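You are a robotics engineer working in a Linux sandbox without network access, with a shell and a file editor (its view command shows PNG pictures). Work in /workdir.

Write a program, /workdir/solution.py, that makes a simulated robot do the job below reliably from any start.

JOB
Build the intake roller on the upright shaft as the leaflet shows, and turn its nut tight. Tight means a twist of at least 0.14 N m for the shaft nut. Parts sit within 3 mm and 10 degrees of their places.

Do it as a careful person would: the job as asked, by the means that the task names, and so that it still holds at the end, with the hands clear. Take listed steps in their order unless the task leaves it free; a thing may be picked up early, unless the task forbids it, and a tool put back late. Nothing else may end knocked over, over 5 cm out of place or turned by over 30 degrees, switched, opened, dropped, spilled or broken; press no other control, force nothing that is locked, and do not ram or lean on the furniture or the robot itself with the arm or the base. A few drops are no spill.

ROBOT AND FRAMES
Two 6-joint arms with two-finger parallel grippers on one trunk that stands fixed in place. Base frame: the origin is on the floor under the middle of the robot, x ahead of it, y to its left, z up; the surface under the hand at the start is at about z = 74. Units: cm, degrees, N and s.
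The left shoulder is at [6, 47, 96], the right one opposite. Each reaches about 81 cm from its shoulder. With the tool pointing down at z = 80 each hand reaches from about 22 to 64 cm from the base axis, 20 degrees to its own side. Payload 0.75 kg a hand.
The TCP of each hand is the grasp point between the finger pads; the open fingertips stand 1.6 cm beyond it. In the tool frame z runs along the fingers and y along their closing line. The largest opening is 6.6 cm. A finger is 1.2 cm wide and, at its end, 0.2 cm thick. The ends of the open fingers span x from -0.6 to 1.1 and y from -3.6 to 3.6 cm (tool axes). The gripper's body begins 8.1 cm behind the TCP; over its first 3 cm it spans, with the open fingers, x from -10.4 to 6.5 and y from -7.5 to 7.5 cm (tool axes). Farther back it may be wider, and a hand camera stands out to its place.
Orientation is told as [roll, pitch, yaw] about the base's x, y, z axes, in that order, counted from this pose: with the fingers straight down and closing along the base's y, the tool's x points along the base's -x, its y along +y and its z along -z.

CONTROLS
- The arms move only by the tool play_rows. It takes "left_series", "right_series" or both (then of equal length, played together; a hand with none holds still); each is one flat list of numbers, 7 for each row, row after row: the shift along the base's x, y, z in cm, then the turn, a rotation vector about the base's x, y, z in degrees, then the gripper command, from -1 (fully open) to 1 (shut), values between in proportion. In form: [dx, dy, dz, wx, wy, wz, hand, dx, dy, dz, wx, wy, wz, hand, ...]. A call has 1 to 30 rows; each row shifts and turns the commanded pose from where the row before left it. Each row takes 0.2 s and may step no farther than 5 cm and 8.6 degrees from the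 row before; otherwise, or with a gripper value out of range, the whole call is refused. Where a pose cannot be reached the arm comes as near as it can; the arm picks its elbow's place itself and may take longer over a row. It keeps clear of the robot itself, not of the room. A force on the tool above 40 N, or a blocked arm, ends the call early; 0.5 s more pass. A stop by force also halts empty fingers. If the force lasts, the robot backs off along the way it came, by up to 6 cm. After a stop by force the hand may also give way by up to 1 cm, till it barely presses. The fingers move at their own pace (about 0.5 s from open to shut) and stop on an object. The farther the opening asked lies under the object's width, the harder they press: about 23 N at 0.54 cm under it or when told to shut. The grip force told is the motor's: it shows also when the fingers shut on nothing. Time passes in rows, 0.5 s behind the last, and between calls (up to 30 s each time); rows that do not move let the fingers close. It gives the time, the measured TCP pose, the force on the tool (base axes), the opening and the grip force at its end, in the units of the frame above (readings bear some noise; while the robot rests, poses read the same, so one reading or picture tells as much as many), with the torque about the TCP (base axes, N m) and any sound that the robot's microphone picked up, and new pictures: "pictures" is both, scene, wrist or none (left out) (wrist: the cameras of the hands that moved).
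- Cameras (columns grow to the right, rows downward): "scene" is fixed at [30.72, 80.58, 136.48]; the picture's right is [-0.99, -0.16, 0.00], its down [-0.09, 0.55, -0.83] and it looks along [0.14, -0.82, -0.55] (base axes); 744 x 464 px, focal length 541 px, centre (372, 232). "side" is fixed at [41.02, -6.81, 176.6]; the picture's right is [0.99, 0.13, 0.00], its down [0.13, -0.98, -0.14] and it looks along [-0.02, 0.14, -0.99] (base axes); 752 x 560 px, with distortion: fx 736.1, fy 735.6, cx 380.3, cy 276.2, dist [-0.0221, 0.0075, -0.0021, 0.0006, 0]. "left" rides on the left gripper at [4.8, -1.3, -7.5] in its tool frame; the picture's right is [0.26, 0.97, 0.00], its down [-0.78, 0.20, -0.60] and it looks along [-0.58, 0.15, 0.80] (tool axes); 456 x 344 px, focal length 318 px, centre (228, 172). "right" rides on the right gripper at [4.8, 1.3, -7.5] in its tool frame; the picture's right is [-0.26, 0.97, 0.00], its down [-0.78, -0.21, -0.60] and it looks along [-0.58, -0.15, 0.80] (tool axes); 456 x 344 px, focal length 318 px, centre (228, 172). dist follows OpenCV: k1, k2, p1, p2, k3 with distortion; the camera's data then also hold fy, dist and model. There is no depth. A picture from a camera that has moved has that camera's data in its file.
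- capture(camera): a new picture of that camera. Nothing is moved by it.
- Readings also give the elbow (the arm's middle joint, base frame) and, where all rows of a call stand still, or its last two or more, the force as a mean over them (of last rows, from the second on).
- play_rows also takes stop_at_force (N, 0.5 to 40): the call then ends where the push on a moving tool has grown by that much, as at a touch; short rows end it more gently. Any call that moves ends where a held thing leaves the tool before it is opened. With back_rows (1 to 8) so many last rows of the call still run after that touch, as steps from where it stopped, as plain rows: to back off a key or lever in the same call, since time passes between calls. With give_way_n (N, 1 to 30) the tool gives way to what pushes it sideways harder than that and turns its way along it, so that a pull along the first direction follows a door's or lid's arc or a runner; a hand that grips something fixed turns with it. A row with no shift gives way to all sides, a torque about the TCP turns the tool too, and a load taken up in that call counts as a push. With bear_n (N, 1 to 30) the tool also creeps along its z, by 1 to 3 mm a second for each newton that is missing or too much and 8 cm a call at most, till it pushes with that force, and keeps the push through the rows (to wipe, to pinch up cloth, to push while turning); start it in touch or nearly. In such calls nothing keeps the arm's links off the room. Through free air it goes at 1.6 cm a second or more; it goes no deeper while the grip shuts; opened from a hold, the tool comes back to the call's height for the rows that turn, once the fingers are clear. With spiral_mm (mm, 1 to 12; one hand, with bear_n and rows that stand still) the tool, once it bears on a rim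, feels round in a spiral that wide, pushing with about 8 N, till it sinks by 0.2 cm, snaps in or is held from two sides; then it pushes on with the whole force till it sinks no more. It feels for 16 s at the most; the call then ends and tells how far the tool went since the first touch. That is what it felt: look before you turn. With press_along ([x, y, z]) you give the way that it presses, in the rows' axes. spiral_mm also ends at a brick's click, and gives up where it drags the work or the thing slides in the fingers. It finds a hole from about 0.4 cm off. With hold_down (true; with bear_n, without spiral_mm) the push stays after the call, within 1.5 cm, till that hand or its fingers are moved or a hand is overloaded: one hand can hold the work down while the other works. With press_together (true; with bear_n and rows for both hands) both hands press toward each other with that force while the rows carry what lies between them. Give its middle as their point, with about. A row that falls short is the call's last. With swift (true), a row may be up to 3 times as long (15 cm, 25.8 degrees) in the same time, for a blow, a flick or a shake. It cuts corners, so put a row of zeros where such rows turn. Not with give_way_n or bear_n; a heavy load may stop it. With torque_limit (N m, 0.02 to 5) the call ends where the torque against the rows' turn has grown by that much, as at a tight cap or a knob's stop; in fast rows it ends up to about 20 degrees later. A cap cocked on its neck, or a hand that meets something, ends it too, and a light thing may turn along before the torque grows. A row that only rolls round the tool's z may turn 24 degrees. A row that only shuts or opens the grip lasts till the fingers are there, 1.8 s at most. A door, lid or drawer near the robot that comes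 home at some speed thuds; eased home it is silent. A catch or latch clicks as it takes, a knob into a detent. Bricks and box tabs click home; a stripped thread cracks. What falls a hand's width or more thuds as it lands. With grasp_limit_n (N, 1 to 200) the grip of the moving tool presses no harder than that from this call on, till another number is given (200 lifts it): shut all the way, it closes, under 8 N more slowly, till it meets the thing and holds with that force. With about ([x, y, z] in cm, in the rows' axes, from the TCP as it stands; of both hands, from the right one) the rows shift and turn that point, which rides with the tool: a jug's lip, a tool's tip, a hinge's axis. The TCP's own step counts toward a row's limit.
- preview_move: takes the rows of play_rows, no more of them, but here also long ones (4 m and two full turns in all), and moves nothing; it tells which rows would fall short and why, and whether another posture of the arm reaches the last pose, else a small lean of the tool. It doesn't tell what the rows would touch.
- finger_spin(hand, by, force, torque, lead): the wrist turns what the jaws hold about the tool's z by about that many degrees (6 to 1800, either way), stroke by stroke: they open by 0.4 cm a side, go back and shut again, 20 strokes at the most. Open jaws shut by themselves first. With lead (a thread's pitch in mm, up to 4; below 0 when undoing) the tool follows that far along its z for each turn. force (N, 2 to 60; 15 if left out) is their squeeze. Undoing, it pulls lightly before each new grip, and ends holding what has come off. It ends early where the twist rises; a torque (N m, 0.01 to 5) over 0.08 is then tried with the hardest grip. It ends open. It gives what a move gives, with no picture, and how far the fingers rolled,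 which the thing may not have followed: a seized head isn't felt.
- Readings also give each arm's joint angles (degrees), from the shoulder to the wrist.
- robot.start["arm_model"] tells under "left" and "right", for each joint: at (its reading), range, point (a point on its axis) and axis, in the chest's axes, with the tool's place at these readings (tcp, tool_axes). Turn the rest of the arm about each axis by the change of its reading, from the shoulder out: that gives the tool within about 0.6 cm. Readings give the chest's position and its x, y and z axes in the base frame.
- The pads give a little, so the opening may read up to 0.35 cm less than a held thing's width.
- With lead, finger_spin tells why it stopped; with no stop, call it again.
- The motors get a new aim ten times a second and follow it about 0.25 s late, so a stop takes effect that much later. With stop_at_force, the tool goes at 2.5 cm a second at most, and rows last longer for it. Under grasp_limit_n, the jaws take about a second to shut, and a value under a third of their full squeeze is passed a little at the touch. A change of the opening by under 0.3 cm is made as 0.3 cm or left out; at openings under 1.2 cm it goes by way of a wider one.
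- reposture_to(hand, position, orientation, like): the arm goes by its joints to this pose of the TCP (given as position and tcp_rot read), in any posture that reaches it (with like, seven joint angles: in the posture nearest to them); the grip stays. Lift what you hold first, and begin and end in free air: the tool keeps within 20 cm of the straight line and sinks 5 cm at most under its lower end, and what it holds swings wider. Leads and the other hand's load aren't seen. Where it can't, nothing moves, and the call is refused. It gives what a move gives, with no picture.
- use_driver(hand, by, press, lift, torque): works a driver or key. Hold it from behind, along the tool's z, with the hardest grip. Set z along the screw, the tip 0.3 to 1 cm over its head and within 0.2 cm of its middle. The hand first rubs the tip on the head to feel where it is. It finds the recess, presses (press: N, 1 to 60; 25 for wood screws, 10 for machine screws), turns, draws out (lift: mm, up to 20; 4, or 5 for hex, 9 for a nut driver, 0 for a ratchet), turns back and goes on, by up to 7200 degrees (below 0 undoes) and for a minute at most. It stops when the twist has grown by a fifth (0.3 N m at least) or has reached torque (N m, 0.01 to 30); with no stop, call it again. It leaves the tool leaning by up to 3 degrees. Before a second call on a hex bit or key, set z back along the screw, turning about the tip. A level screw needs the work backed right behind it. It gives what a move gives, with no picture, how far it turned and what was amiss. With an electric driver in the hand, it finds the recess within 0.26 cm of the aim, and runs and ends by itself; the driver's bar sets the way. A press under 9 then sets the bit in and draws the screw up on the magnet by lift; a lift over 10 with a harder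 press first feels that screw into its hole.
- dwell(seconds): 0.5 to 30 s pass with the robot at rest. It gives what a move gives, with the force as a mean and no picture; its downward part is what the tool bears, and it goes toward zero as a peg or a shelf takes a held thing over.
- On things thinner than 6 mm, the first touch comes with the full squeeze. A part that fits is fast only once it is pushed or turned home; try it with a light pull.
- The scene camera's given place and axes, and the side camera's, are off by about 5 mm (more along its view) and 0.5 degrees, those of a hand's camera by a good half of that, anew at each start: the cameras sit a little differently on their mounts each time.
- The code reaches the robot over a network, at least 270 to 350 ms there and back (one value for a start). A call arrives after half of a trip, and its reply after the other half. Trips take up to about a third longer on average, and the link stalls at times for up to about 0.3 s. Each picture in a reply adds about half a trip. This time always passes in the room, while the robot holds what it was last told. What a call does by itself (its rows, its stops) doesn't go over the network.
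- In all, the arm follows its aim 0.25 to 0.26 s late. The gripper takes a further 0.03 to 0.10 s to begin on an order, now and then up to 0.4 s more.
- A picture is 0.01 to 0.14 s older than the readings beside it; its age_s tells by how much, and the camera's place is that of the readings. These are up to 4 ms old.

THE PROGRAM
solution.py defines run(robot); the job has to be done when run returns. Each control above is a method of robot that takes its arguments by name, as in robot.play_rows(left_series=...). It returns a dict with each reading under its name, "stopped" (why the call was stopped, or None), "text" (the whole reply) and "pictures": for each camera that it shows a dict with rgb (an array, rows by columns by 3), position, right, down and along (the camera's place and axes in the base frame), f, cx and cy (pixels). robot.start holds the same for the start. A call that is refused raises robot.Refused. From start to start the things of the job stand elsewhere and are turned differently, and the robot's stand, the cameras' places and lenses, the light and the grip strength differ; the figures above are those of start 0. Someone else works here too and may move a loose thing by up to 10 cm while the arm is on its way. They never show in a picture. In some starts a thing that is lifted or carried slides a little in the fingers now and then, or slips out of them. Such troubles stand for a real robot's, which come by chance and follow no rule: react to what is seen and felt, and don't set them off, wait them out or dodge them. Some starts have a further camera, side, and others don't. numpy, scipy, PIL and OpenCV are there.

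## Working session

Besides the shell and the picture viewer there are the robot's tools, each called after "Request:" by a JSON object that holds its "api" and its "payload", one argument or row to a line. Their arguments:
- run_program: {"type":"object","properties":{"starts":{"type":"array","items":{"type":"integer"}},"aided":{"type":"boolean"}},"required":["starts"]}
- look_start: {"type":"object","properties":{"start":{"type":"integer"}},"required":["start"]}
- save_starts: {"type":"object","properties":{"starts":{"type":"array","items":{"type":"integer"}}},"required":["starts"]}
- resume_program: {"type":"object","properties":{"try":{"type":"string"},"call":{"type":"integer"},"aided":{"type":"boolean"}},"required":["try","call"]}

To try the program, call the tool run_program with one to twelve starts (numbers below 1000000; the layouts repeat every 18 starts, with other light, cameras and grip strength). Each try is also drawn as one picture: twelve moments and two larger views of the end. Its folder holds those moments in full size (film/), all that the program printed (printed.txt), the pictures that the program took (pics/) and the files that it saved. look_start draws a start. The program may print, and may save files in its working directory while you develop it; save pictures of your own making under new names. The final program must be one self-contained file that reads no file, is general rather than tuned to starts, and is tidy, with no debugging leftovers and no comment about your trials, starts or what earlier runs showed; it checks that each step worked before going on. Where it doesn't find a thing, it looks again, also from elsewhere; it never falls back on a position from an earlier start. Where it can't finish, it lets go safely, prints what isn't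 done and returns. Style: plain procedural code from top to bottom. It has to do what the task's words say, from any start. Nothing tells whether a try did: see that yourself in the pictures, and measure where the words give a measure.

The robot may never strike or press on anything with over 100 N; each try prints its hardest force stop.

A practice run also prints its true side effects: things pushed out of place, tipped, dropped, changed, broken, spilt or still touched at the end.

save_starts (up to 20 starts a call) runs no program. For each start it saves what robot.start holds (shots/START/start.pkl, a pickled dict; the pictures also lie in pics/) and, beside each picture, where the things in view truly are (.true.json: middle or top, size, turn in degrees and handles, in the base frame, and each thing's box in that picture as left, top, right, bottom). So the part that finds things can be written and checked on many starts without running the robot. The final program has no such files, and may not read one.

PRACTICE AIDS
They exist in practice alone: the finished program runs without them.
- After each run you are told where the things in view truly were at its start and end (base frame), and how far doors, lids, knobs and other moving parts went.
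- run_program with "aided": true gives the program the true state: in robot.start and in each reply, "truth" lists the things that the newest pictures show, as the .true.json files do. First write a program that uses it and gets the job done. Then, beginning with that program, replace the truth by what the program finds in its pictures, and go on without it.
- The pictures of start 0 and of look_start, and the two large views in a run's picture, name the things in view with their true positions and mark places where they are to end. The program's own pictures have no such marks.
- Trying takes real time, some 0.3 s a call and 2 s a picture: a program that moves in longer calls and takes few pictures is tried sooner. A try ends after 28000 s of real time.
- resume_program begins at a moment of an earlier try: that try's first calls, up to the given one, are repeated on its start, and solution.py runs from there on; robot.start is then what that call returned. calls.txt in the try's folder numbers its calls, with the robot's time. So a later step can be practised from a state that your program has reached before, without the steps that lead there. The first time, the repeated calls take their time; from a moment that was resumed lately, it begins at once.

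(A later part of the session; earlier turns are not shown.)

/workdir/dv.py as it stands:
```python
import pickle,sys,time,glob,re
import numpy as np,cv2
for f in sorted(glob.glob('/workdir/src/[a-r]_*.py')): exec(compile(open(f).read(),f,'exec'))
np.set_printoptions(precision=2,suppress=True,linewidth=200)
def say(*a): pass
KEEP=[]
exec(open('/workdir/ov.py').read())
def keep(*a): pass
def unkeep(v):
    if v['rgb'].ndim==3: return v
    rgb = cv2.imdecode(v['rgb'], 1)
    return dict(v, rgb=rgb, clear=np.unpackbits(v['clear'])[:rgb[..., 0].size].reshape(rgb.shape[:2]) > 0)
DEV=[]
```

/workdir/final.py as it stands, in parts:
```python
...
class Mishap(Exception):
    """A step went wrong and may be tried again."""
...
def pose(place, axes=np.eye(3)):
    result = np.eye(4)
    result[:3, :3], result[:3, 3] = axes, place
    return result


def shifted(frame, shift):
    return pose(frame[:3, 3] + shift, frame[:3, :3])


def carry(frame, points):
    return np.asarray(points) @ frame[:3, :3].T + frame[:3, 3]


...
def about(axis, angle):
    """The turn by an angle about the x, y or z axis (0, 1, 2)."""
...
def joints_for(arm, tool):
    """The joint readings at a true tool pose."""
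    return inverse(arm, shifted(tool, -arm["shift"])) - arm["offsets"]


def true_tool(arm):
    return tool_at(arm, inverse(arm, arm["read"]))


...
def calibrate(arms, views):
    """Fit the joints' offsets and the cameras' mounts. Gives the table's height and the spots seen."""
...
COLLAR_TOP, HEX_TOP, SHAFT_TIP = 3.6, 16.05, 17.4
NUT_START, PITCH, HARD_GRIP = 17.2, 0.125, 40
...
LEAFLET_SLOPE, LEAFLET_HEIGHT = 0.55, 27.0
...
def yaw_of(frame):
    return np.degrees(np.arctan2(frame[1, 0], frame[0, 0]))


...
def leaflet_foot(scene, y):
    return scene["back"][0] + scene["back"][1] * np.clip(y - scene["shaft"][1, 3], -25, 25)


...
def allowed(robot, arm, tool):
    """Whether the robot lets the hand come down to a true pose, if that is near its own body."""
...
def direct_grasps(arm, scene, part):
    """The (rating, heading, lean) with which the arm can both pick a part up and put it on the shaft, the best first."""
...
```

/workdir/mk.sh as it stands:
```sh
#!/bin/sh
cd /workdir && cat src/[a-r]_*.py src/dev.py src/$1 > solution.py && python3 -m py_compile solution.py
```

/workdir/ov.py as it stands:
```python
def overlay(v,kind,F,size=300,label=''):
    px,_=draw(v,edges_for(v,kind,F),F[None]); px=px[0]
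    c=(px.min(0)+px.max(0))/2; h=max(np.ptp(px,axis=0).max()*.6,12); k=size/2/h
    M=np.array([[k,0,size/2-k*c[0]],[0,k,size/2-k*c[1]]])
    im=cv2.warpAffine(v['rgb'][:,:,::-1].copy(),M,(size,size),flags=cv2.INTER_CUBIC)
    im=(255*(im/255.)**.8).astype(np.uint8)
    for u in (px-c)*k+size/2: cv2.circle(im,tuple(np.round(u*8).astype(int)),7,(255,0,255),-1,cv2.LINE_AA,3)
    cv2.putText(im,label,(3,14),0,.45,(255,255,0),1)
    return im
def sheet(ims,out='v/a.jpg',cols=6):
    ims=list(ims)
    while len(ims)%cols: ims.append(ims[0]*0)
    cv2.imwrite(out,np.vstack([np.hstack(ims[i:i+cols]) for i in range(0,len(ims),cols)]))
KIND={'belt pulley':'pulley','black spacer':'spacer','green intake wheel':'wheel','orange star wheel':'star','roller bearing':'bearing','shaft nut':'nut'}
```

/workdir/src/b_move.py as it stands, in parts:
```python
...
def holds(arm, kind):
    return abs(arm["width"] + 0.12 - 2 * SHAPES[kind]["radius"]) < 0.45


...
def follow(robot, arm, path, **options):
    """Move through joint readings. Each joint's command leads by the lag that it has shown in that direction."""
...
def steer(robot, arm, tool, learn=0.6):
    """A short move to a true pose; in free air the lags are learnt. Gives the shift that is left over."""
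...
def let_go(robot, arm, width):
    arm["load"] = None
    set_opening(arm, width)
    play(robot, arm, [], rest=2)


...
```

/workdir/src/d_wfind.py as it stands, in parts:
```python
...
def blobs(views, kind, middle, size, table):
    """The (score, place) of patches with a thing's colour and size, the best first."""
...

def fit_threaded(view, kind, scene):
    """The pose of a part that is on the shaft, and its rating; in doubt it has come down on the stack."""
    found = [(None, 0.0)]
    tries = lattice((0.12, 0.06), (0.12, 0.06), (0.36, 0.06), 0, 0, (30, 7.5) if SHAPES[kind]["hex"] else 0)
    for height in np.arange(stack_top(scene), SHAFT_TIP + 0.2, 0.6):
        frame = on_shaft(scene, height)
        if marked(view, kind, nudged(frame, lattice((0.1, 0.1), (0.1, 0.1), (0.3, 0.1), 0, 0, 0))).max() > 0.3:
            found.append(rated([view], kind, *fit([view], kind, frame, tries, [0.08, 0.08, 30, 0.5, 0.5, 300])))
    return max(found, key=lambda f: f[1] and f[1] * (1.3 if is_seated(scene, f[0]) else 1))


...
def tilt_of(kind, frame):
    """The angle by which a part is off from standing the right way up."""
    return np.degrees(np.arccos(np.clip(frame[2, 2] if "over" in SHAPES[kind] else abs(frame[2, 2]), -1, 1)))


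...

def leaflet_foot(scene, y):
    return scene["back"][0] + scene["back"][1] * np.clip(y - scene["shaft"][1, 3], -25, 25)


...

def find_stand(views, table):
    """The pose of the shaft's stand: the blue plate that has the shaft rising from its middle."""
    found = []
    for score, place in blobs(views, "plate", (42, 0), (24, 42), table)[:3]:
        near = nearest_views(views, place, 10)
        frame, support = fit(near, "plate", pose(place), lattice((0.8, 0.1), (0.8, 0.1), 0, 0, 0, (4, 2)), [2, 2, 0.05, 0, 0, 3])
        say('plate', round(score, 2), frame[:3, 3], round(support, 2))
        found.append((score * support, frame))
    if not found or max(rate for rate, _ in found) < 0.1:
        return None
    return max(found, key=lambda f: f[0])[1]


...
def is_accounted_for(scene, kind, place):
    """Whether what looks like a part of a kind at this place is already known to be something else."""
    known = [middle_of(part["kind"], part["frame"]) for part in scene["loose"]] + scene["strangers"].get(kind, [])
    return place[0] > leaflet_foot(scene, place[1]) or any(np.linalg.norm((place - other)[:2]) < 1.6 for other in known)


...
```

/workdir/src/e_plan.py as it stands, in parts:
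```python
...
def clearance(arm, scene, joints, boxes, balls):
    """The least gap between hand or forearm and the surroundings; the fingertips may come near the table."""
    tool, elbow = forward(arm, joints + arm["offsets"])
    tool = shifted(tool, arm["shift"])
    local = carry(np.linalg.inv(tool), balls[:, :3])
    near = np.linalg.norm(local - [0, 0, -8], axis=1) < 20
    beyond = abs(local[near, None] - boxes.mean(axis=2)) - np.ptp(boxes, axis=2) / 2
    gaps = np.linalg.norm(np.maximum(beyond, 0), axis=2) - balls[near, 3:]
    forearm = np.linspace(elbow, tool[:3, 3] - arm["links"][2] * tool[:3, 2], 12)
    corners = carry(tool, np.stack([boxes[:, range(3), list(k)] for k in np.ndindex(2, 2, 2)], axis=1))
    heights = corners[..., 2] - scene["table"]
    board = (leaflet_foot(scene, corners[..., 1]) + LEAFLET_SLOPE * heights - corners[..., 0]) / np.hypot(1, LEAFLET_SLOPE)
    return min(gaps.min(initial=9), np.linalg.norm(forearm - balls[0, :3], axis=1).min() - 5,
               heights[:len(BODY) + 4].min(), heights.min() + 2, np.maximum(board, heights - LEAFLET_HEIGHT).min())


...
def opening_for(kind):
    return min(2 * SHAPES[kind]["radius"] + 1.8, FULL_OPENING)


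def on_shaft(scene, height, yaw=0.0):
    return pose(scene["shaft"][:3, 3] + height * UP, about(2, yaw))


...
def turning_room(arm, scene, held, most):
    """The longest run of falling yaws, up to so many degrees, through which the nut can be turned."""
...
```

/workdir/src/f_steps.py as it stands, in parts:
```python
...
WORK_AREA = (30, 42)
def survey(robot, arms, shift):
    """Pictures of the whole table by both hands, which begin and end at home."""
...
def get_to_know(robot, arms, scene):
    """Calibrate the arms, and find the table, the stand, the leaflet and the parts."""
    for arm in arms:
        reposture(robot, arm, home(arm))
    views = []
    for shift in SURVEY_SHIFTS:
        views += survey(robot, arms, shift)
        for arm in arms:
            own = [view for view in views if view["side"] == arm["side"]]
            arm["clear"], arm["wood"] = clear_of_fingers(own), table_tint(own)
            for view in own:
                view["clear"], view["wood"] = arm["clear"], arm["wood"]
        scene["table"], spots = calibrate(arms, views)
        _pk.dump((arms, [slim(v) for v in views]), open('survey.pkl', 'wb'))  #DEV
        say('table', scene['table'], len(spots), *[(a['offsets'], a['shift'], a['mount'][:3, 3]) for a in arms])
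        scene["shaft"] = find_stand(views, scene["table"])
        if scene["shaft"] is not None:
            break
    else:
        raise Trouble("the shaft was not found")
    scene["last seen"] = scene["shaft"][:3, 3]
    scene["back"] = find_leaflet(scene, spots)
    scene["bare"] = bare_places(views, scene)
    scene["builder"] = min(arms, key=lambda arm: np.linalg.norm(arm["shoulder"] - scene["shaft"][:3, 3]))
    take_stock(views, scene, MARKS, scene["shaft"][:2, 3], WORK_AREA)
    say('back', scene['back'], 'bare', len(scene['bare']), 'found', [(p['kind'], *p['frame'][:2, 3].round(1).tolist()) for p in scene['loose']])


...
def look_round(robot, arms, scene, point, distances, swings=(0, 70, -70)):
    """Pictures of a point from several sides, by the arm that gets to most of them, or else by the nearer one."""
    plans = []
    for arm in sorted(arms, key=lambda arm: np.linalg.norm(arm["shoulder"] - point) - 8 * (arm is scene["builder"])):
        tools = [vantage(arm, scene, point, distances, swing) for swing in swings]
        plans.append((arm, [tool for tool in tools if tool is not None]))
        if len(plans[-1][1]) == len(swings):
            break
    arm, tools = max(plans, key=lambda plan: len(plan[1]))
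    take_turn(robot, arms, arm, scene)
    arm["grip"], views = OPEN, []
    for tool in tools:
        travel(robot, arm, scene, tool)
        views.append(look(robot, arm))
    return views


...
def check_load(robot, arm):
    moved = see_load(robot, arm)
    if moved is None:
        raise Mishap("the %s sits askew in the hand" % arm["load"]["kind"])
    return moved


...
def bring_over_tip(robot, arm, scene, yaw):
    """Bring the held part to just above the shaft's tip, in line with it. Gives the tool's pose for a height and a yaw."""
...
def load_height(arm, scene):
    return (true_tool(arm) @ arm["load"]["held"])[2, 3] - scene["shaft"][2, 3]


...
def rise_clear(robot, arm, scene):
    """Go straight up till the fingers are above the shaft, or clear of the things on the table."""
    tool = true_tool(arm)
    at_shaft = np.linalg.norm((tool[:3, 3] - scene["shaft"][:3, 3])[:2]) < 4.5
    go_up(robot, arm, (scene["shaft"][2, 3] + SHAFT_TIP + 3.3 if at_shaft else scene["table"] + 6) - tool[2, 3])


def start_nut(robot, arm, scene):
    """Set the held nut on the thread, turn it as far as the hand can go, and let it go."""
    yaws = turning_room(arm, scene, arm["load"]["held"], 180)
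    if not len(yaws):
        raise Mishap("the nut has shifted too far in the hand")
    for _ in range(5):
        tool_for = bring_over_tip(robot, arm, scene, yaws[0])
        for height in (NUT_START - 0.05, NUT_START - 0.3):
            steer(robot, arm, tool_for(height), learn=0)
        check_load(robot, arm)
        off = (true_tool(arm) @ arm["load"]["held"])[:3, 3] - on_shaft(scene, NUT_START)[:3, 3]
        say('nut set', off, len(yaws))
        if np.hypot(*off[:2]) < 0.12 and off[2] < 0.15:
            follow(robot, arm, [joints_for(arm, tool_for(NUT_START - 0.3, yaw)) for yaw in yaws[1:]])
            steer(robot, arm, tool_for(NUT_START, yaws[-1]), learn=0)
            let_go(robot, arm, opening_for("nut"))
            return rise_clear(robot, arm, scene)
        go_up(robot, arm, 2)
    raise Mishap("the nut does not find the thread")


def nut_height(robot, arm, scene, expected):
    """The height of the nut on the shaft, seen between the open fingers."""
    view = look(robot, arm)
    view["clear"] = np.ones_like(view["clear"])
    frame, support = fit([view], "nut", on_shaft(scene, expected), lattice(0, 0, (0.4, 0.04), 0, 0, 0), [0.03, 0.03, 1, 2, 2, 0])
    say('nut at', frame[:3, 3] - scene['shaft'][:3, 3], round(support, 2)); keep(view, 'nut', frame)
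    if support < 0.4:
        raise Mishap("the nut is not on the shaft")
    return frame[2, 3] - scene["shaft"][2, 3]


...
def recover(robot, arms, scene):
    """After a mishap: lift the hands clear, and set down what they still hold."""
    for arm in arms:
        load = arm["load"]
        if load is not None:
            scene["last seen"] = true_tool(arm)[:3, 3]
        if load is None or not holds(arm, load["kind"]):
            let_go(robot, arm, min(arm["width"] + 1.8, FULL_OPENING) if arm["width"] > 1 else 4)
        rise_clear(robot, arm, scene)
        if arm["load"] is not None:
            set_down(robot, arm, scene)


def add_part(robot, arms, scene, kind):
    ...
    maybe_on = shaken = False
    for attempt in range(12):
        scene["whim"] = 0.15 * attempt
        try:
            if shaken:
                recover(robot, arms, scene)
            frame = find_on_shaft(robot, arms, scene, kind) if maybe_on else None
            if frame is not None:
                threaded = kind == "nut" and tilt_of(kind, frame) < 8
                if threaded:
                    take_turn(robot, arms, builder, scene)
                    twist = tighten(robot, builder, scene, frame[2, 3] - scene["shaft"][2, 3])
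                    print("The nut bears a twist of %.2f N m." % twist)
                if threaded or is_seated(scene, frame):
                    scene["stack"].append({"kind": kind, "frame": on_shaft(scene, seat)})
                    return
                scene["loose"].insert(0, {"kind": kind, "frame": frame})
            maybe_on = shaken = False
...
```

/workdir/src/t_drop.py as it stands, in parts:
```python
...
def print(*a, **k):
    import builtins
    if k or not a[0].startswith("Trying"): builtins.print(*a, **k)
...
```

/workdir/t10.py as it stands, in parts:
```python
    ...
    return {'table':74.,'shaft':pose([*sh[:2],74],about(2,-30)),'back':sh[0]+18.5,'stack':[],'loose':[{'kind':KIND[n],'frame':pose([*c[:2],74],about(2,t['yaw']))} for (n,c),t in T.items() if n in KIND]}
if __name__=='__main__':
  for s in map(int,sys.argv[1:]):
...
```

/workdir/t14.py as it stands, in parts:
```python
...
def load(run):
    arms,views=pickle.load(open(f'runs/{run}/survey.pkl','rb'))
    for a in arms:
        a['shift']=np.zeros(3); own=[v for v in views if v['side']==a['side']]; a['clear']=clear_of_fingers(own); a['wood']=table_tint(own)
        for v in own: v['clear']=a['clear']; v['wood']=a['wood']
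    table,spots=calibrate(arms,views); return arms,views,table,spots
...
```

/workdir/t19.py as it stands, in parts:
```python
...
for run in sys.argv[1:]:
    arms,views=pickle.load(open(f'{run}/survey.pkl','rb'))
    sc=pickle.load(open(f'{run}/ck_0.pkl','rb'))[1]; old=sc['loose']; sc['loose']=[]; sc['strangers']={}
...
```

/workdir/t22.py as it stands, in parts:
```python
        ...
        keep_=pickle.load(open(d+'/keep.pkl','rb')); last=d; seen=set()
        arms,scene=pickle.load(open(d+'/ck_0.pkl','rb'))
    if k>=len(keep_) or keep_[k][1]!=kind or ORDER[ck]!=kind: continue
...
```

```bash
cd /workdir && n=$(grep -n 'CHECKPOINT 5' runs/029_start95/dbg.txt | sed -n 1p | cut -d: -f1); sed -n "$n,+400p" runs/029_start95/dbg.txt | grep -v -e '^  steer' -e TRUTH -e '^load' -e 'low way' -e '^travel' | cut -c1-200 | head -60; ls runs/029_start95 runs/029_start95/film | head -40 | paste -sd' '
```

```text
CHECKPOINT 5 @284 22:52
EXAMINE spacer [23.79 15.42 74.03] [ 1.31 -0.33  1.14] tilt 66 0.49 3 @296 22:52
   keep 53
EXAMINE spacer [ 15.39 -13.38  74.03] [-1.22 -0.39  1.78] tilt 78 0.31 3 @303 22:53
   keep 54
EXAMINE spacer [23.99  0.82 74.03] [ 0.17 -0.45  1.12] tilt 76 0.38 3 @310 22:53
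   keep 55
EXAMINE spacer [23.39  7.82 74.03] [ 0.92 -0.72  1.72] tilt 79 0.39 3 @316 22:53
   keep 56
SURVEY @316 22:53
EXAMINE spacer [24.38 44.23 74.03] [ 0.45 -0.23  1.57] tilt 76 0.52 3 @369 22:55
   keep 57
EXAMINE spacer [23.98 27.23 74.03] [1.23 0.99 1.78] tilt 89 0.39 3 @375 22:56
   keep 58
SURVEY @375 22:56
EXAMINE spacer [ 23.78 -19.17  74.03] [-0.2  -0.45  1.28] tilt 90 0.49 3 @428 22:58
   keep 59
STOPPED None ["left hand out of reach, approached as far as the arm can: row 24 (row 24: the arm would meet the robot's body; short by 0.4 cm and 4.0 degrees)", "left joints allow a turn about the too
MISHAP the left arm was stopped @434 22:59
EXAMINE spacer [23.79 15.22 74.03] [1.31 0.98 1.07] tilt 66 0.43 3 @450 23:00
   keep 60
EXAMINE spacer [ 15.39 -13.38  74.03] [-1.1  -0.88  1.87] tilt 75 0.3 3 @457 23:00
   keep 61
EXAMINE spacer [25.59 11.62 74.03] [-0.01  0.45  1.68] tilt 80 0.46 3 @464 23:01
   keep 62
EXAMINE spacer [23.59  1.22 74.03] [ 0.11 -0.2   1.76] tilt 75 0.36 3 @470 23:01
   keep 63
SURVEY @470 23:01
EXAMINE spacer [24.38 44.23 74.03] [ 0.35 -0.75  1.94] tilt 75 0.42 3 @523 23:03
   keep 64
EXAMINE spacer [23.98 27.63 74.03] [1.26 1.22 1.72] tilt 89 0.45 3 @529 23:04
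   keep 65
EXAMINE spacer [ 23.98 -19.57  74.03] [-0.35 -0.39  1.38] tilt 90 0.51 3 @536 23:04
   keep 66
SURVEY @536 23:04
STOPPED None ["left hand out of reach, approached as far as the arm can: row 24 (row 24: the arm would meet the robot's body; short by 0.8 cm and 7.0 degrees)", "left joints allow a turn about the too
MISHAP the left arm was stopped @588 23:07
EXAMINE spacer [23.79 15.22 74.03] [ 1.28 -0.02  1.18] tilt 66 0.42 3 @604 23:07
   keep 67
EXAMINE spacer [ 15.39 -13.38  74.03] [-1.43 -1.13  0.97] tilt 82 0.37 3 @611 23:08
   keep 68
EXAMINE spacer [21.39  6.62 74.03] [0.92 0.93 1.57] tilt 75 0.46 3 @618 23:09
   keep 69
EXAMINE spacer [22.79  7.82 74.03] [0.29 0.77 1.59] tilt 90 0.45 3 @624 23:09
   keep 70
SURVEY @624 23:09
EXAMINE spacer [24.38 44.23 74.03] [ 0.37 -0.5   1.82] tilt 75 0.51 3 @677 23:11
   keep 71
EXAMINE spacer [23.78 27.03 74.03] [ 1.33 -0.95  1.49] tilt 68 0.41 3 @683 23:12
   keep 72
SURVEY @683 23:12
EXAMINE spacer [22.38 44.23 74.03] [0.86 0.24 1.98] tilt 79 0.35 3 @736 23:14
   keep 73
EXAMINE spacer [ 23.78 -18.37  74.03] [ 1.14 -1.3   1.59] tilt 64 0.52 3 @743 23:15
   keep 74
EXAMINE spacer [23.78 44.23 74.03] [ 1.15 -0.24  1.05] tilt 76 0.53 3 @750 23:15
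   keep 75
runs/029_start95: calls.txt ck_0.pkl ck_1.pkl ck_2.pkl ck_3.pkl ck_4.pkl ck_5.pkl dbg.txt film film.png keep.pkl log.pkl pics printed.txt solution.py survey.pkl  runs/029_start95/film: 00_0s.png 01_46s.png 02_110s.png 03_179s.png 04_263s.png 05_408s.png 06_567s.png 07_736s.png 08_889s.png 09_1101s.png 10_1336s.png 11_1590s.png
```

View /workdir/runs/029_start95/film.png

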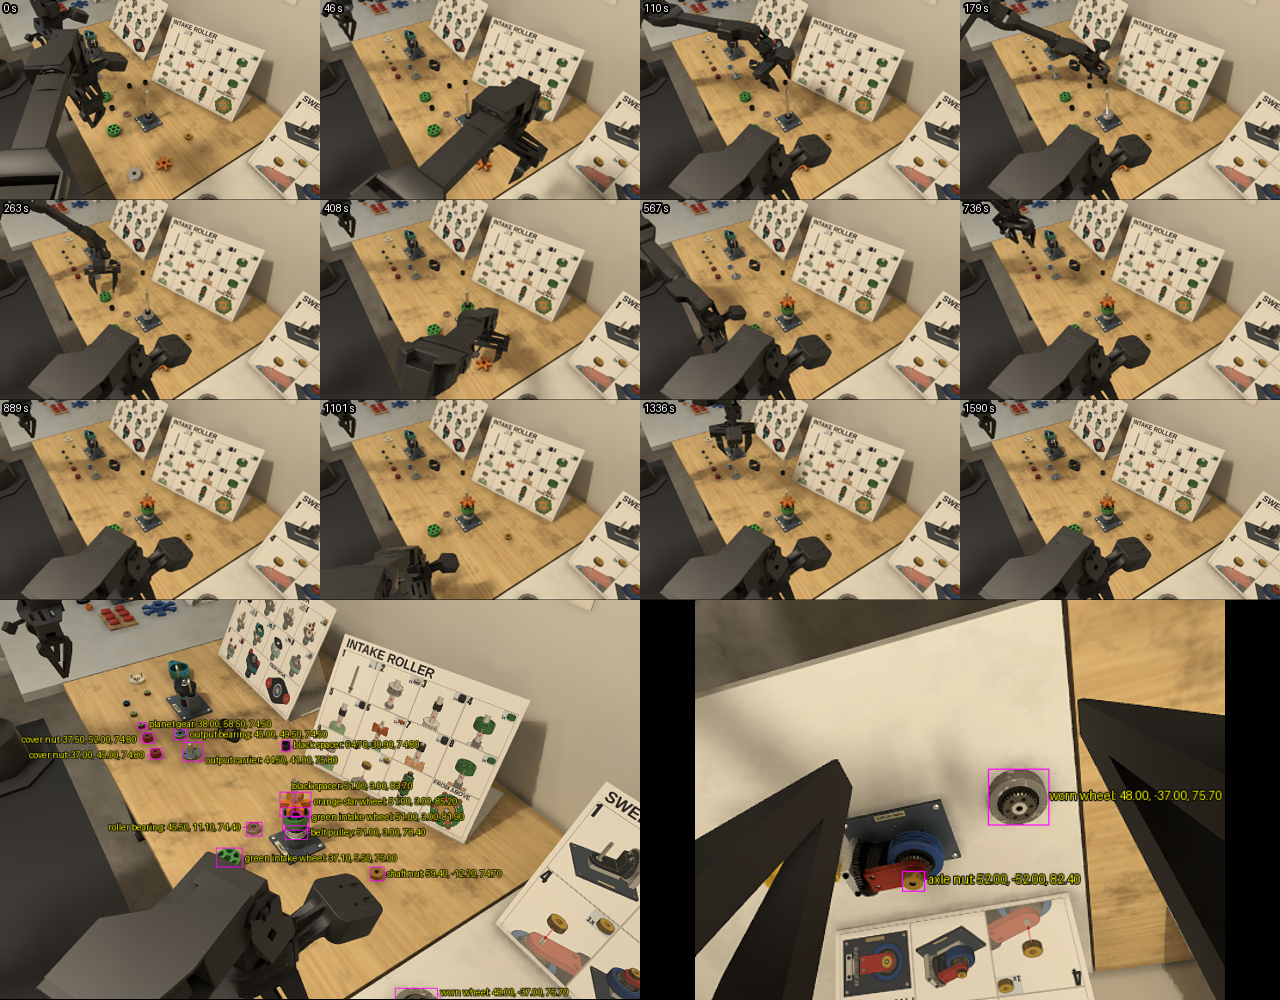

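```bash
cd /workdir && cat > t29.py <<'EOF'
exec(open('dv.py').read())
import os
from multiprocessing import Pool
def f(d):
    arms,views=pickle.load(open(d+'/survey.pkl','rb'))
    table,spots=calibrate(arms,views); _,scene=pickle.load(open(d+'/ck_0.pkl','rb'))
    return d,spots,scene
if __name__=='__main__':
    ds=sorted(glob.glob('runs/029_*'))+['runs/026_start56','runs/026_start58','runs/026_start60','runs/026_start65','runs/026_start68','runs/026_start71']
    with Pool(3) as p: out=p.map(f,ds)
    pickle.dump(out,open('spots.pkl','wb'))
    ims=[]
    for d,spots,scene in out:
        im=np.full((200,330,3),255,np.uint8); r=spots-scene['shaft'][:3,3]
        P=lambda x,y:(int(165-y*2.4),int(130-x*2.4))
        for x,y,z in r:
            if z>2.5: cv2.circle(im,P(x-.55*z,y),1,(0,0,255) if x>10 else (0,160,0),-1)
            elif abs(z)<.4: cv2.circle(im,P(x,y),0,(170,170,170),-1)
        for y in range(-60,60,2): cv2.circle(im,P(leaflet_foot(scene,y+scene['shaft'][1,3])-scene['shaft'][0,3],y),0,(255,0,0),-1)
        cv2.putText(im,d[-3:]+' L%d'%(int(d.split('start')[1])%18),(3,12),0,.4,(0,0,0)); ims.append(im)
    sheet(ims,cols=4,out='v/a.png')
EOF
nproc; time python3 t29.py
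```

```text
2
real	0m49.531s
user	1m32.561s
sys	0m2.831s
```

View /workdir/v/a.png

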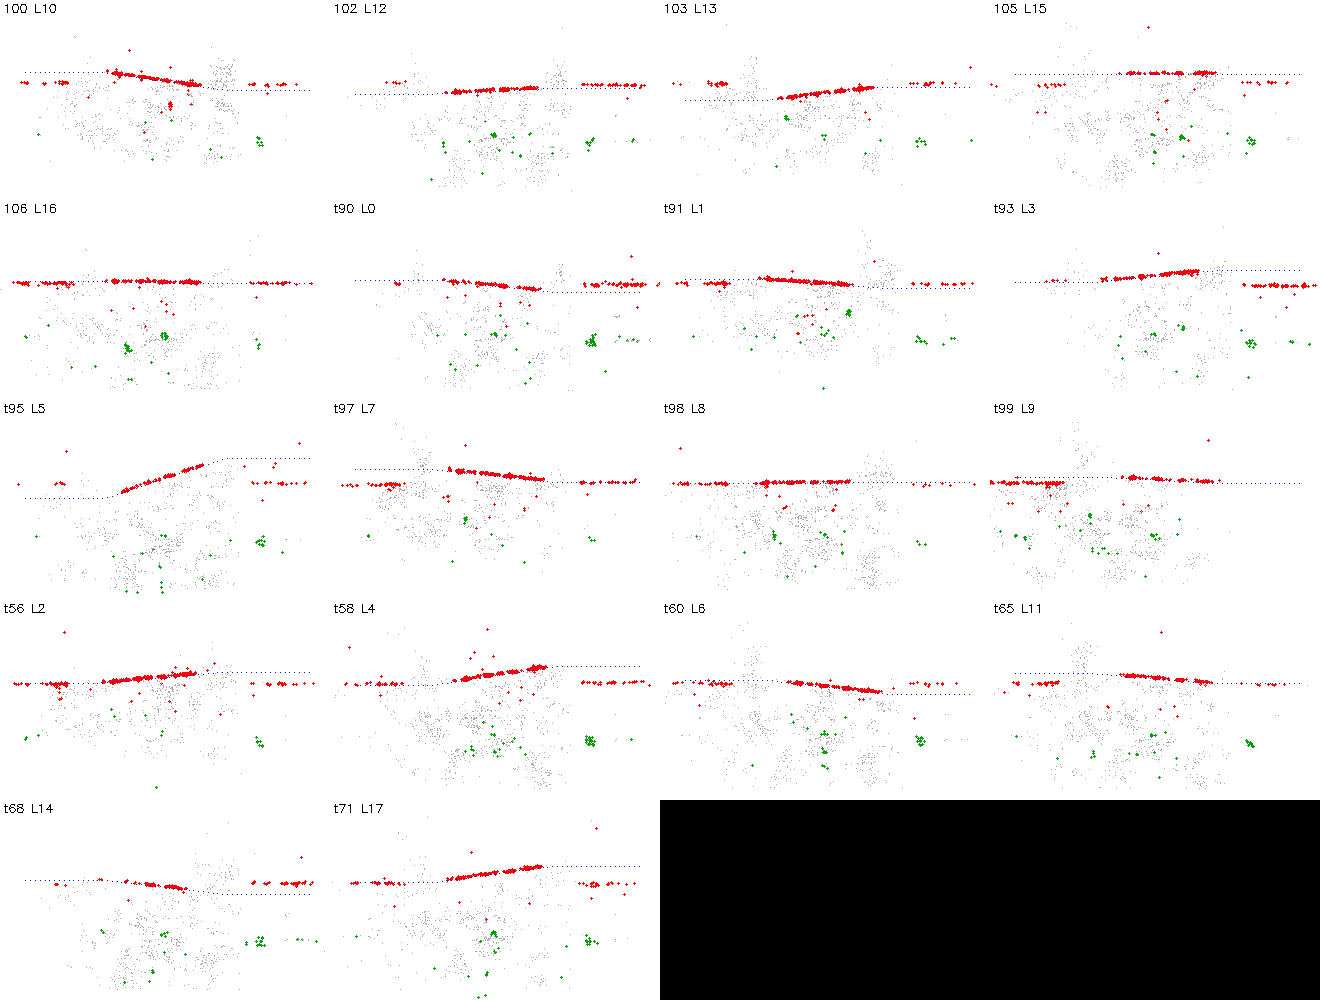

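```bash
cd /workdir && python3 - <<'EOF'
p='src/d_wfind.py'; s=open(p).read()
a=s.index('def leaflet_foot('); b=s.index('def find_stand(')
s=s[:a]+'''def off_board(frame, points):
    """How far points lie in front of a leaflet whose foot has this pose, how far along it, and how high."""
    x, y, z = carry(np.linalg.inv(frame), points).T
    return (LEAFLET_SLOPE * z - x) / np.hypot(1, LEAFLET_SLOPE), y, z


def leaflet_gap(scene, points):
    gaps = []
    for frame, half in scene["leaflets"]:
        front, along, height = off_board(frame, points)
        gaps.append(np.maximum(np.maximum(front - 0.4, abs(along) - half), height - LEAFLET_HEIGHT).min())
    return min(gaps)


def find_leaflet(scene, spots, aside):
    """The pose of the foot and the half width of the leaflet that stands behind the shaft, so far to its side."""
    x, y, z = (spots - scene["shaft"][:3, 3]).T
    own = (z > 2.5) & (x > 10) & (abs(y - aside) < 27)

    def foot(behind, yaw):
        return pose(scene["shaft"][:3, 3] + [behind, aside, 0], about(2, yaw))

    if own.sum() < 12:
        return foot(17, 0), 25
    frame = foot(*least_squares(lambda p: np.r_[off_board(foot(*p), spots[own])[0], 0.1 * p[1]],
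                                [np.median((x - LEAFLET_SLOPE * z)[own]), 0], loss="cauchy", f_scale=0.5).x)
    front, along, _ = off_board(frame, spots[own])
    low, high = np.percentile(along[abs(front) <= np.percentile(abs(front), 80)], [1, 99])
    return frame @ pose([0, (low + high) / 2, 0]), (high - low) / 2 + 4


'''+s[b:]
s=s.replace('''return place[0] > leaflet_foot(scene, place[1]) or any(''','''return leaflet_gap(scene, [place]) < -0.5 or any(''')
open(p,'w').write(s)
p='src/e_plan.py'; s=open(p).read()
s=s.replace('''    board = (leaflet_foot(scene, corners[..., 1]) + LEAFLET_SLOPE * heights - corners[..., 0]) / np.hypot(1, LEAFLET_SLOPE)
''','')
s=s.replace('''np.maximum(board, heights - LEAFLET_HEIGHT).min())''','''leaflet_gap(scene, corners.reshape(-1, 3)))''')
open(p,'w').write(s)
p='src/f_steps.py'; s=open(p).read()
s=s.replace('''scene["back"] = find_leaflet(scene, spots)''','''scene["leaflets"] = [find_leaflet(scene, spots, aside) for aside in (-58, 0, 58)]''').replace("say('back', scene['back'], ","say('back', [(f[:2, 3].round(1).tolist(), round(yaw_of(f)), round(h)) for f, h in scene['leaflets']], ")
a=s.index('def start_nut('); b=s.index('def nut_height(')
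s=s[:a]+'''def start_nut(robot, arm, scene):
    """Set the held nut on the thread, turn it as far as the hand can go, and let it go.
    It is never carried off again: a nut that has caught would draw the shaft out of its stand."""
    yaws = turning_room(arm, scene, arm["load"]["held"], 180)
    if not len(yaws):
        raise Mishap("the nut has shifted too far in the hand")
    tool_for = bring_over_tip(robot, arm, scene, yaws[0])
    for aside in [(0, 0, 0), (0.2, 0, 0), (-0.2, 0, 0), (0, 0.2, 0), (0, -0.2, 0), (0, 0, 0)]:
        for height in (SHAFT_TIP + 0.1, NUT_START - 0.05, NUT_START - 0.3):
            steer(robot, arm, shifted(tool_for(height), aside), learn=0)
        check_load(robot, arm)
        say('nut set', (true_tool(arm) @ arm["load"]["held"])[:3, 3] - on_shaft(scene, NUT_START)[:3, 3], len(yaws))
        if load_height(arm, scene) < NUT_START + 0.1:
            break
    follow(robot, arm, [joints_for(arm, shifted(tool_for(NUT_START - 0.3, yaw), aside)) for yaw in yaws[1:]])
    steer(robot, arm, shifted(tool_for(NUT_START, yaws[-1]), aside), learn=0)
    let_go(robot, arm, opening_for("nut"))
    rise_clear(robot, arm, scene)


'''+s[b:]
s=s.replace('''    """After a mishap: lift the hands clear, and set down what they still hold."""''','''    """After a mishap: leave on the shaft what is on it, lift the hands clear, and set down what they still hold."""''')
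s=s.replace('''        if load is None or not holds(arm, load["kind"]):
''','''        if load is None or not holds(arm, load["kind"]) or is_threaded(scene, load["kind"], true_tool(arm) @ load["held"]):
''')
s=s.replace('''threaded = kind == "nut" and tilt_of(kind, frame) < 8
                if threaded:''','''threaded = kind == "nut" and is_threaded(scene, kind, frame)
                if threaded:''')
open(p,'w').write(s)
p='src/d_wfind.py'; s=open(p).read()
s=s.replace('''def fit_threaded(''','''def is_threaded(scene, kind, frame):
    """Whether a part has come down over the shaft's tip."""
    x, y, z = frame[:3, 3] - scene["shaft"][:3, 3]
    return np.hypot(x, y) < 0.6 and z < SHAFT_TIP + (0.2 if kind == "nut" else -1.5) and tilt_of(kind, frame) < 20


def fit_threaded(''')
open(p,'w').write(s)
EOF
cat > t30.py <<'EOF'
exec(open('dv.py').read())
out=pickle.load(open('spots.pkl','rb'))
for d,spots,scene in out:
    scene['leaflets']=[find_leaflet(scene,spots,a) for a in (-58,0,58)]
    arms,views=pickle.load(open(d+'/survey.pkl','rb'))
    b=blobs(views,'spacer',scene['shaft'][:2,3],WORK_AREA,scene['table'])
    print(d[-3:],*['%.0f,%.0f/%.0f/%.0f'%(*(f-scene['shaft'])[:2,3],yaw_of(f),h) for f,h in scene['leaflets']],'|',*['%.2f%s'%(s,'*' if any(np.linalg.norm((p-q['frame'][:3,3])[:2])<1.6 for q in scene['loose']) else '(%.0f,%.0f)'%tuple((p-scene['shaft'][:3,3])[:2])) for s,p in b])
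EOF
python3 t30.py
```

```text
100 19,-45/-1/13 21,4/-8/21 20,50/0/13 | 0.50* 0.45* 0.40* 0.36(4,37) 0.23(7,40)
102 19,-49/-1/17 17,-0/3/21 17,58/0/25 | 0.53* 0.52* 0.50* 0.37(5,37) 0.27(3,39) 0.16(-27,-28)
103 19,-44/-0/13 16,-1/7/23 19,51/0/15 | 0.55* 0.50* 0.46* 0.35(4,37) 0.26(2,40) 0.26(7,41) 0.21(-30,16) 0.16(-30,18)
105 20,-46/0/13 24,-6/0/21 19,55/1/21 | 0.52* 0.48* 0.42* 0.37(4,37) 0.27(2,41) 0.24(7,41) 0.18(-30,41)
106 19,-47/0/16 20,4/-1/22 19,56/-0/21 | 0.56* 0.53* 0.51* 0.40(4,38) 0.18(-27,-29) 0.18(-27,-22) 0.18(-27,-42) 0.17(-27,41)
t90 19,-53/-0/20 19,1/-6/21 17,58/0/25 | 0.51* 0.49* 0.46* 0.38(5,37) 0.28(3,39) 0.27(6,39) 0.17(-27,-28) 0.17(-26,-20)
t91 19,-47/-0/15 20,8/-4/21 19,51/0/15 | 0.52* 0.50* 0.39(5,38) 0.38* 0.23(7,41)
t93 18,-55/-1/22 23,-1/6/21 17,58/0/25 | 0.63* 0.59* 0.52* 0.38(-26,25) 0.34(-26,27) 0.33(-27,9) 0.32(4,37) 0.32(-27,18)
t95 19,-47/-1/15 22,-0/18/21 17,58/0/25 | 0.53* 0.50* 0.44* 0.40(4,37) 0.24(2,40) 0.22(6,41) 0.19(-27,32) 0.19(-27,35)
t97 20,-47/0/15 23,0/-6/23 19,50/1/17 | 0.51* 0.51* 0.41* 0.36(4,38) 0.27(6,41) 0.25(2,41)
t98 17,-58/0/25 20,8/1/22 19,51/0/15 | 0.55* 0.54* 0.50* 0.37(4,38) 0.18(-27,7) 0.17(-26,-32) 0.16(-26,-2) 0.15(-27,-14)
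t99 17,-58/0/25 21,-6/-3/21 20,56/-0/22 | 0.52* 0.51* 0.48* 0.34(4,38) 0.21(-27,2) 0.18(-26,-17) 0.17(-27,28) 0.17(-27,-11)
t56 19,-49/-0/16 22,6/5/23 19,51/0/15 | 0.52* 0.51* 0.47* 0.43(4,38) 0.30(3,41) 0.29(7,41)
t58 20,-49/1/17 23,-2/9/23 19,50/0/16 | 0.50* 0.45* 0.44* 0.37(4,37) 0.28(3,39) 0.25(6,41) 0.23(-26,18) 0.22(-26,-17)
t60 19,-45/-1/13 18,-4/-7/22 19,51/-1/16 | 0.53* 0.48* 0.47* 0.36(4,37) 0.27(-26,41) 0.26(7,41) 0.24(-26,18) 0.24(-26,39)
t65 17,-58/0/25 21,-6/-5/21 19,49/1/12 | 0.53* 0.48* 0.44* 0.36(4,38) 0.25(3,41) 0.24(7,41) 0.16(-26,11) 0.15(-26,-4)
t68 19,-51/-0/18 19,6/-7/16 17,58/0/25 | 0.55* 0.51* 0.51* 0.36(-26,39) 0.36(4,37) 0.26(3,39) 0.25(6,39) 0.22(-26,27)
t71 19,-47/1/15 24,-1/8/23 19,54/-1/20 | 0.54* 0.48* 0.46* 0.36(4,38) 0.23(7,41) 0.21(-27,-1) 0.19(-26,-15) 0.18(-26,14)
```

```bash
cd /workdir && python3 - <<'EOF'
p='src/d_wfind.py'; s=open(p).read()
s=s.replace("(high - low) / 2 + 4\n","max((high - low) / 2 + 4, 21)\n")
open(p,'w').write(s)
p='src/f_steps.py'; s=open(p).read()
s=s.replace("[tool for tool in tools if tool is not None]))","[tool for tool in tools if tool is not None and allowed(robot, arm, tool)]))")
open(p,'w').write(s)
EOF
cat > t31.py <<'EOF'
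exec(open('dv.py').read())
spots=[s for d,s,_ in pickle.load(open('spots.pkl','rb')) if d.endswith('t95')][0]
arms,scene=pickle.load(open('runs/029_start95/ck_5.pkl','rb'))
scene['leaflets']=[find_leaflet(scene,spots,a) for a in (-58,0,58)]
P=np.array([64.9,30.9,scene['table']]); part={'kind':'spacer','frame':pose(P)}
print(is_accounted_for(scene,'spacer',P),leaflet_gap(scene,[P])); t=time.time(); print(direct_grasps(scene['builder'],scene,part)[:3],time.time()-t)
EOF
python3 t31.py; python3 - <<'EOF'
import glob,re
for d in sorted(glob.glob('/workdir/runs/029_*')):
    out=[]; tw=[]; lean=''; g=0
    for l in open(d+'/dbg.txt'):
        if l.startswith('nut lean'): r=eval(l[9:]); lean=max(r)
        if l.startswith('  turned'): tw.append(float(l.split()[3])); g=l.split()[-1]
        if l.startswith('    truth'):
            t=dict(eval(l[l.index('['):l.index(']')+1])); ref=t.get('belt pulley',t.get('roller bearing'))
            out.append('%s:%.2f'%('%d'%((t['shaft nut']-ref)%360) if 'shaft nut' in t and ref is not None else '?',max(tw))); tw=[]
        if l.startswith('nut at'): h=l.split(']')[0].split()[-1]; tw=[]
    if out: print(d[-3:],lean,'grip',g,'h',h,*out[-11:])
EOF
grep -c REGRIP runs/029_*/dbg.txt | paste -sd' ' | sed 's/runs.029_start//g;s/.dbg.txt//g'
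```

```text
False 4.93046752561937
[(np.float64(15.347225139423559), np.float64(30.0), 30), (np.float64(15.316017218573293), np.float64(330.0), 30), (np.float64(15.315392976530067), np.float64(375.0), 30)] 0.1281287670135498
100 (9, -5) grip 31.6 h 16.38 105:0.06 287:0.06 107:0.06 290:0.11 285:0.23 277:0.29 278:0.24 278:0.25 279:0.26 278:0.27
102 (9, -5) grip 33.2 h 16.35 183:0.05 78:0.08 334:0.07 229:0.09 144:0.20 133:0.26 131:0.30 132:0.29 133:0.30 134:0.29 134:0.26
103 (9, -10) grip 33.1 h 16.42 237:0.05 132:0.06 25:0.03 282:0.07 261:0.12 255:0.20 245:0.26 246:0.23 245:0.25 247:0.27 247:0.28
106 (9, -20) grip 33.2 h 16.38 195:0.02 114:0.04 31:0.02 309:0.09 290:0.20 287:0.21 287:0.20 287:0.19 287:0.22 287:0.21 287:0.22
t90 (9, -5) grip 32.4 h 16.4 258:0.05 132:0.05 5:0.03 239:0.05 131:0.28 125:0.30 125:0.33 126:0.29 126:0.31 127:0.32 127:0.30
t91 (9, -5) grip 33.0 h 16.41 19:0.07 200:0.07 24:0.06 203:0.07 26:0.24 17:0.24 17:0.22 19:0.27 19:0.26 19:0.22 20:0.20
t93 (9, -5) grip 33.3 h 16.39 198:0.06 20:0.06 199:0.06 23:0.14 18:0.24 11:0.26 11:0.27 12:0.24 12:0.24 12:0.24
t97 (9, -5) grip 33.2 h 16.36 222:0.04 45:0.06 224:0.05 46:0.16 39:0.25 31:0.26 31:0.30 32:0.33 31:0.29 32:0.36
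t98 (9, -10) grip 33.1 h 16.45 261:0.04 143:0.05 23:0.05 264:0.06 147:0.16 140:0.20 132:0.23 131:0.29 131:0.24 132:0.27 132:0.32
t99 (9, -5) grip 33.2 h 16.46 338:0.05 157:0.03 340:0.08 168:0.14 165:0.13 158:0.23 159:0.26 159:0.22 159:0.29 158:0.23
100:0 102:0 103:0 105:0 106:0 90:0 91:0 93:0 95:0 97:0 98:0 99:0
```

```bash
cd /workdir && grep -h '^nut lean' runs/029_start95/dbg.txt runs/029_start106/dbg.txt; python3 - <<'EOF'
import glob,pickle,numpy as np
for d in sorted(glob.glob('runs/019*')+glob.glob('runs/022_*')+glob.glob('runs/026_start58')+glob.glob('runs/029_*')):
    try: log=pickle.load(open(d+'/log.pkl','rb'))
    except Exception: continue
    g={}
    for n,kw,r in log:
        if 'grasp_limit_n' in kw:
            s='left' if 'left_series' in kw else 'right'; g.setdefault(kw['grasp_limit_n'],[]).append(r[s+'_gripper_force'])
    print(d[5:],{k:round(float(np.median(v)),1) for k,v in g.items()},end='; ')
EOF
```

```text
nut lean [(0, -5), (0, -10), (0, -15), (0, -20), (7, -25), (9, -30), (9, -35), (9, -40)]
nut lean [(0, -5), (0, -10), (0, -15), (9, -20), (9, -25), (9, -30), (9, -35), (9, -40)]
019_start0 {20: 18.2, 15: 13.4, 40: 23.1}; 022_start0 {20: 18.0, 15: 13.3, 40: 23.1}; 022_start41 {20: 18.0, 15: 12.7, 40: 23.1}; 022_start45 {20: 22.1, 15: 14.5, 40: 21.9}; 022_start46 {20: 19.0}; 022_start52 {20: 19.1, 15: 12.6, 40: 33.1}; 022_start55 {20: 17.8}; 026_start58 {20: 18.9, 15: 12.6, 40: 33.0}; 029_start100 {20: 17.9, 15: 15.8, 40: 32.1}; 029_start102 {20: 18.6, 15: 14.7, 40: 33.0}; 029_start103 {20: 18.6, 15: 12.8, 40: 33.0}; 029_start105 {20: 18.8}; 029_start106 {20: 18.4, 15: 12.9, 40: 33.1}; 029_start90 {20: 18.3, 15: 14.2, 40: 31.8}; 029_start91 {20: 18.4, 40: 33.0}; 029_start93 {20: 18.9, 15: 12.6, 40: 32.9}; 029_start95 {20: 18.1}; 029_start97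 {20: 18.9, 15: 12.5, 40: 33.0}; 029_start98 {20: 19.3, 15: 12.3, 40: 33.0}; 029_start99 {20: 18.9, 15: 12.4, 40: 33.0}; 
```

```bash
cd /workdir && ./mk.sh t_none.py && python3 lint.py | grep -v -e 'unused local' -e long
```

```text
unused globals ['QUIET', 'dev_odd', 'dev_undo', 'run', 'unkeep']
```

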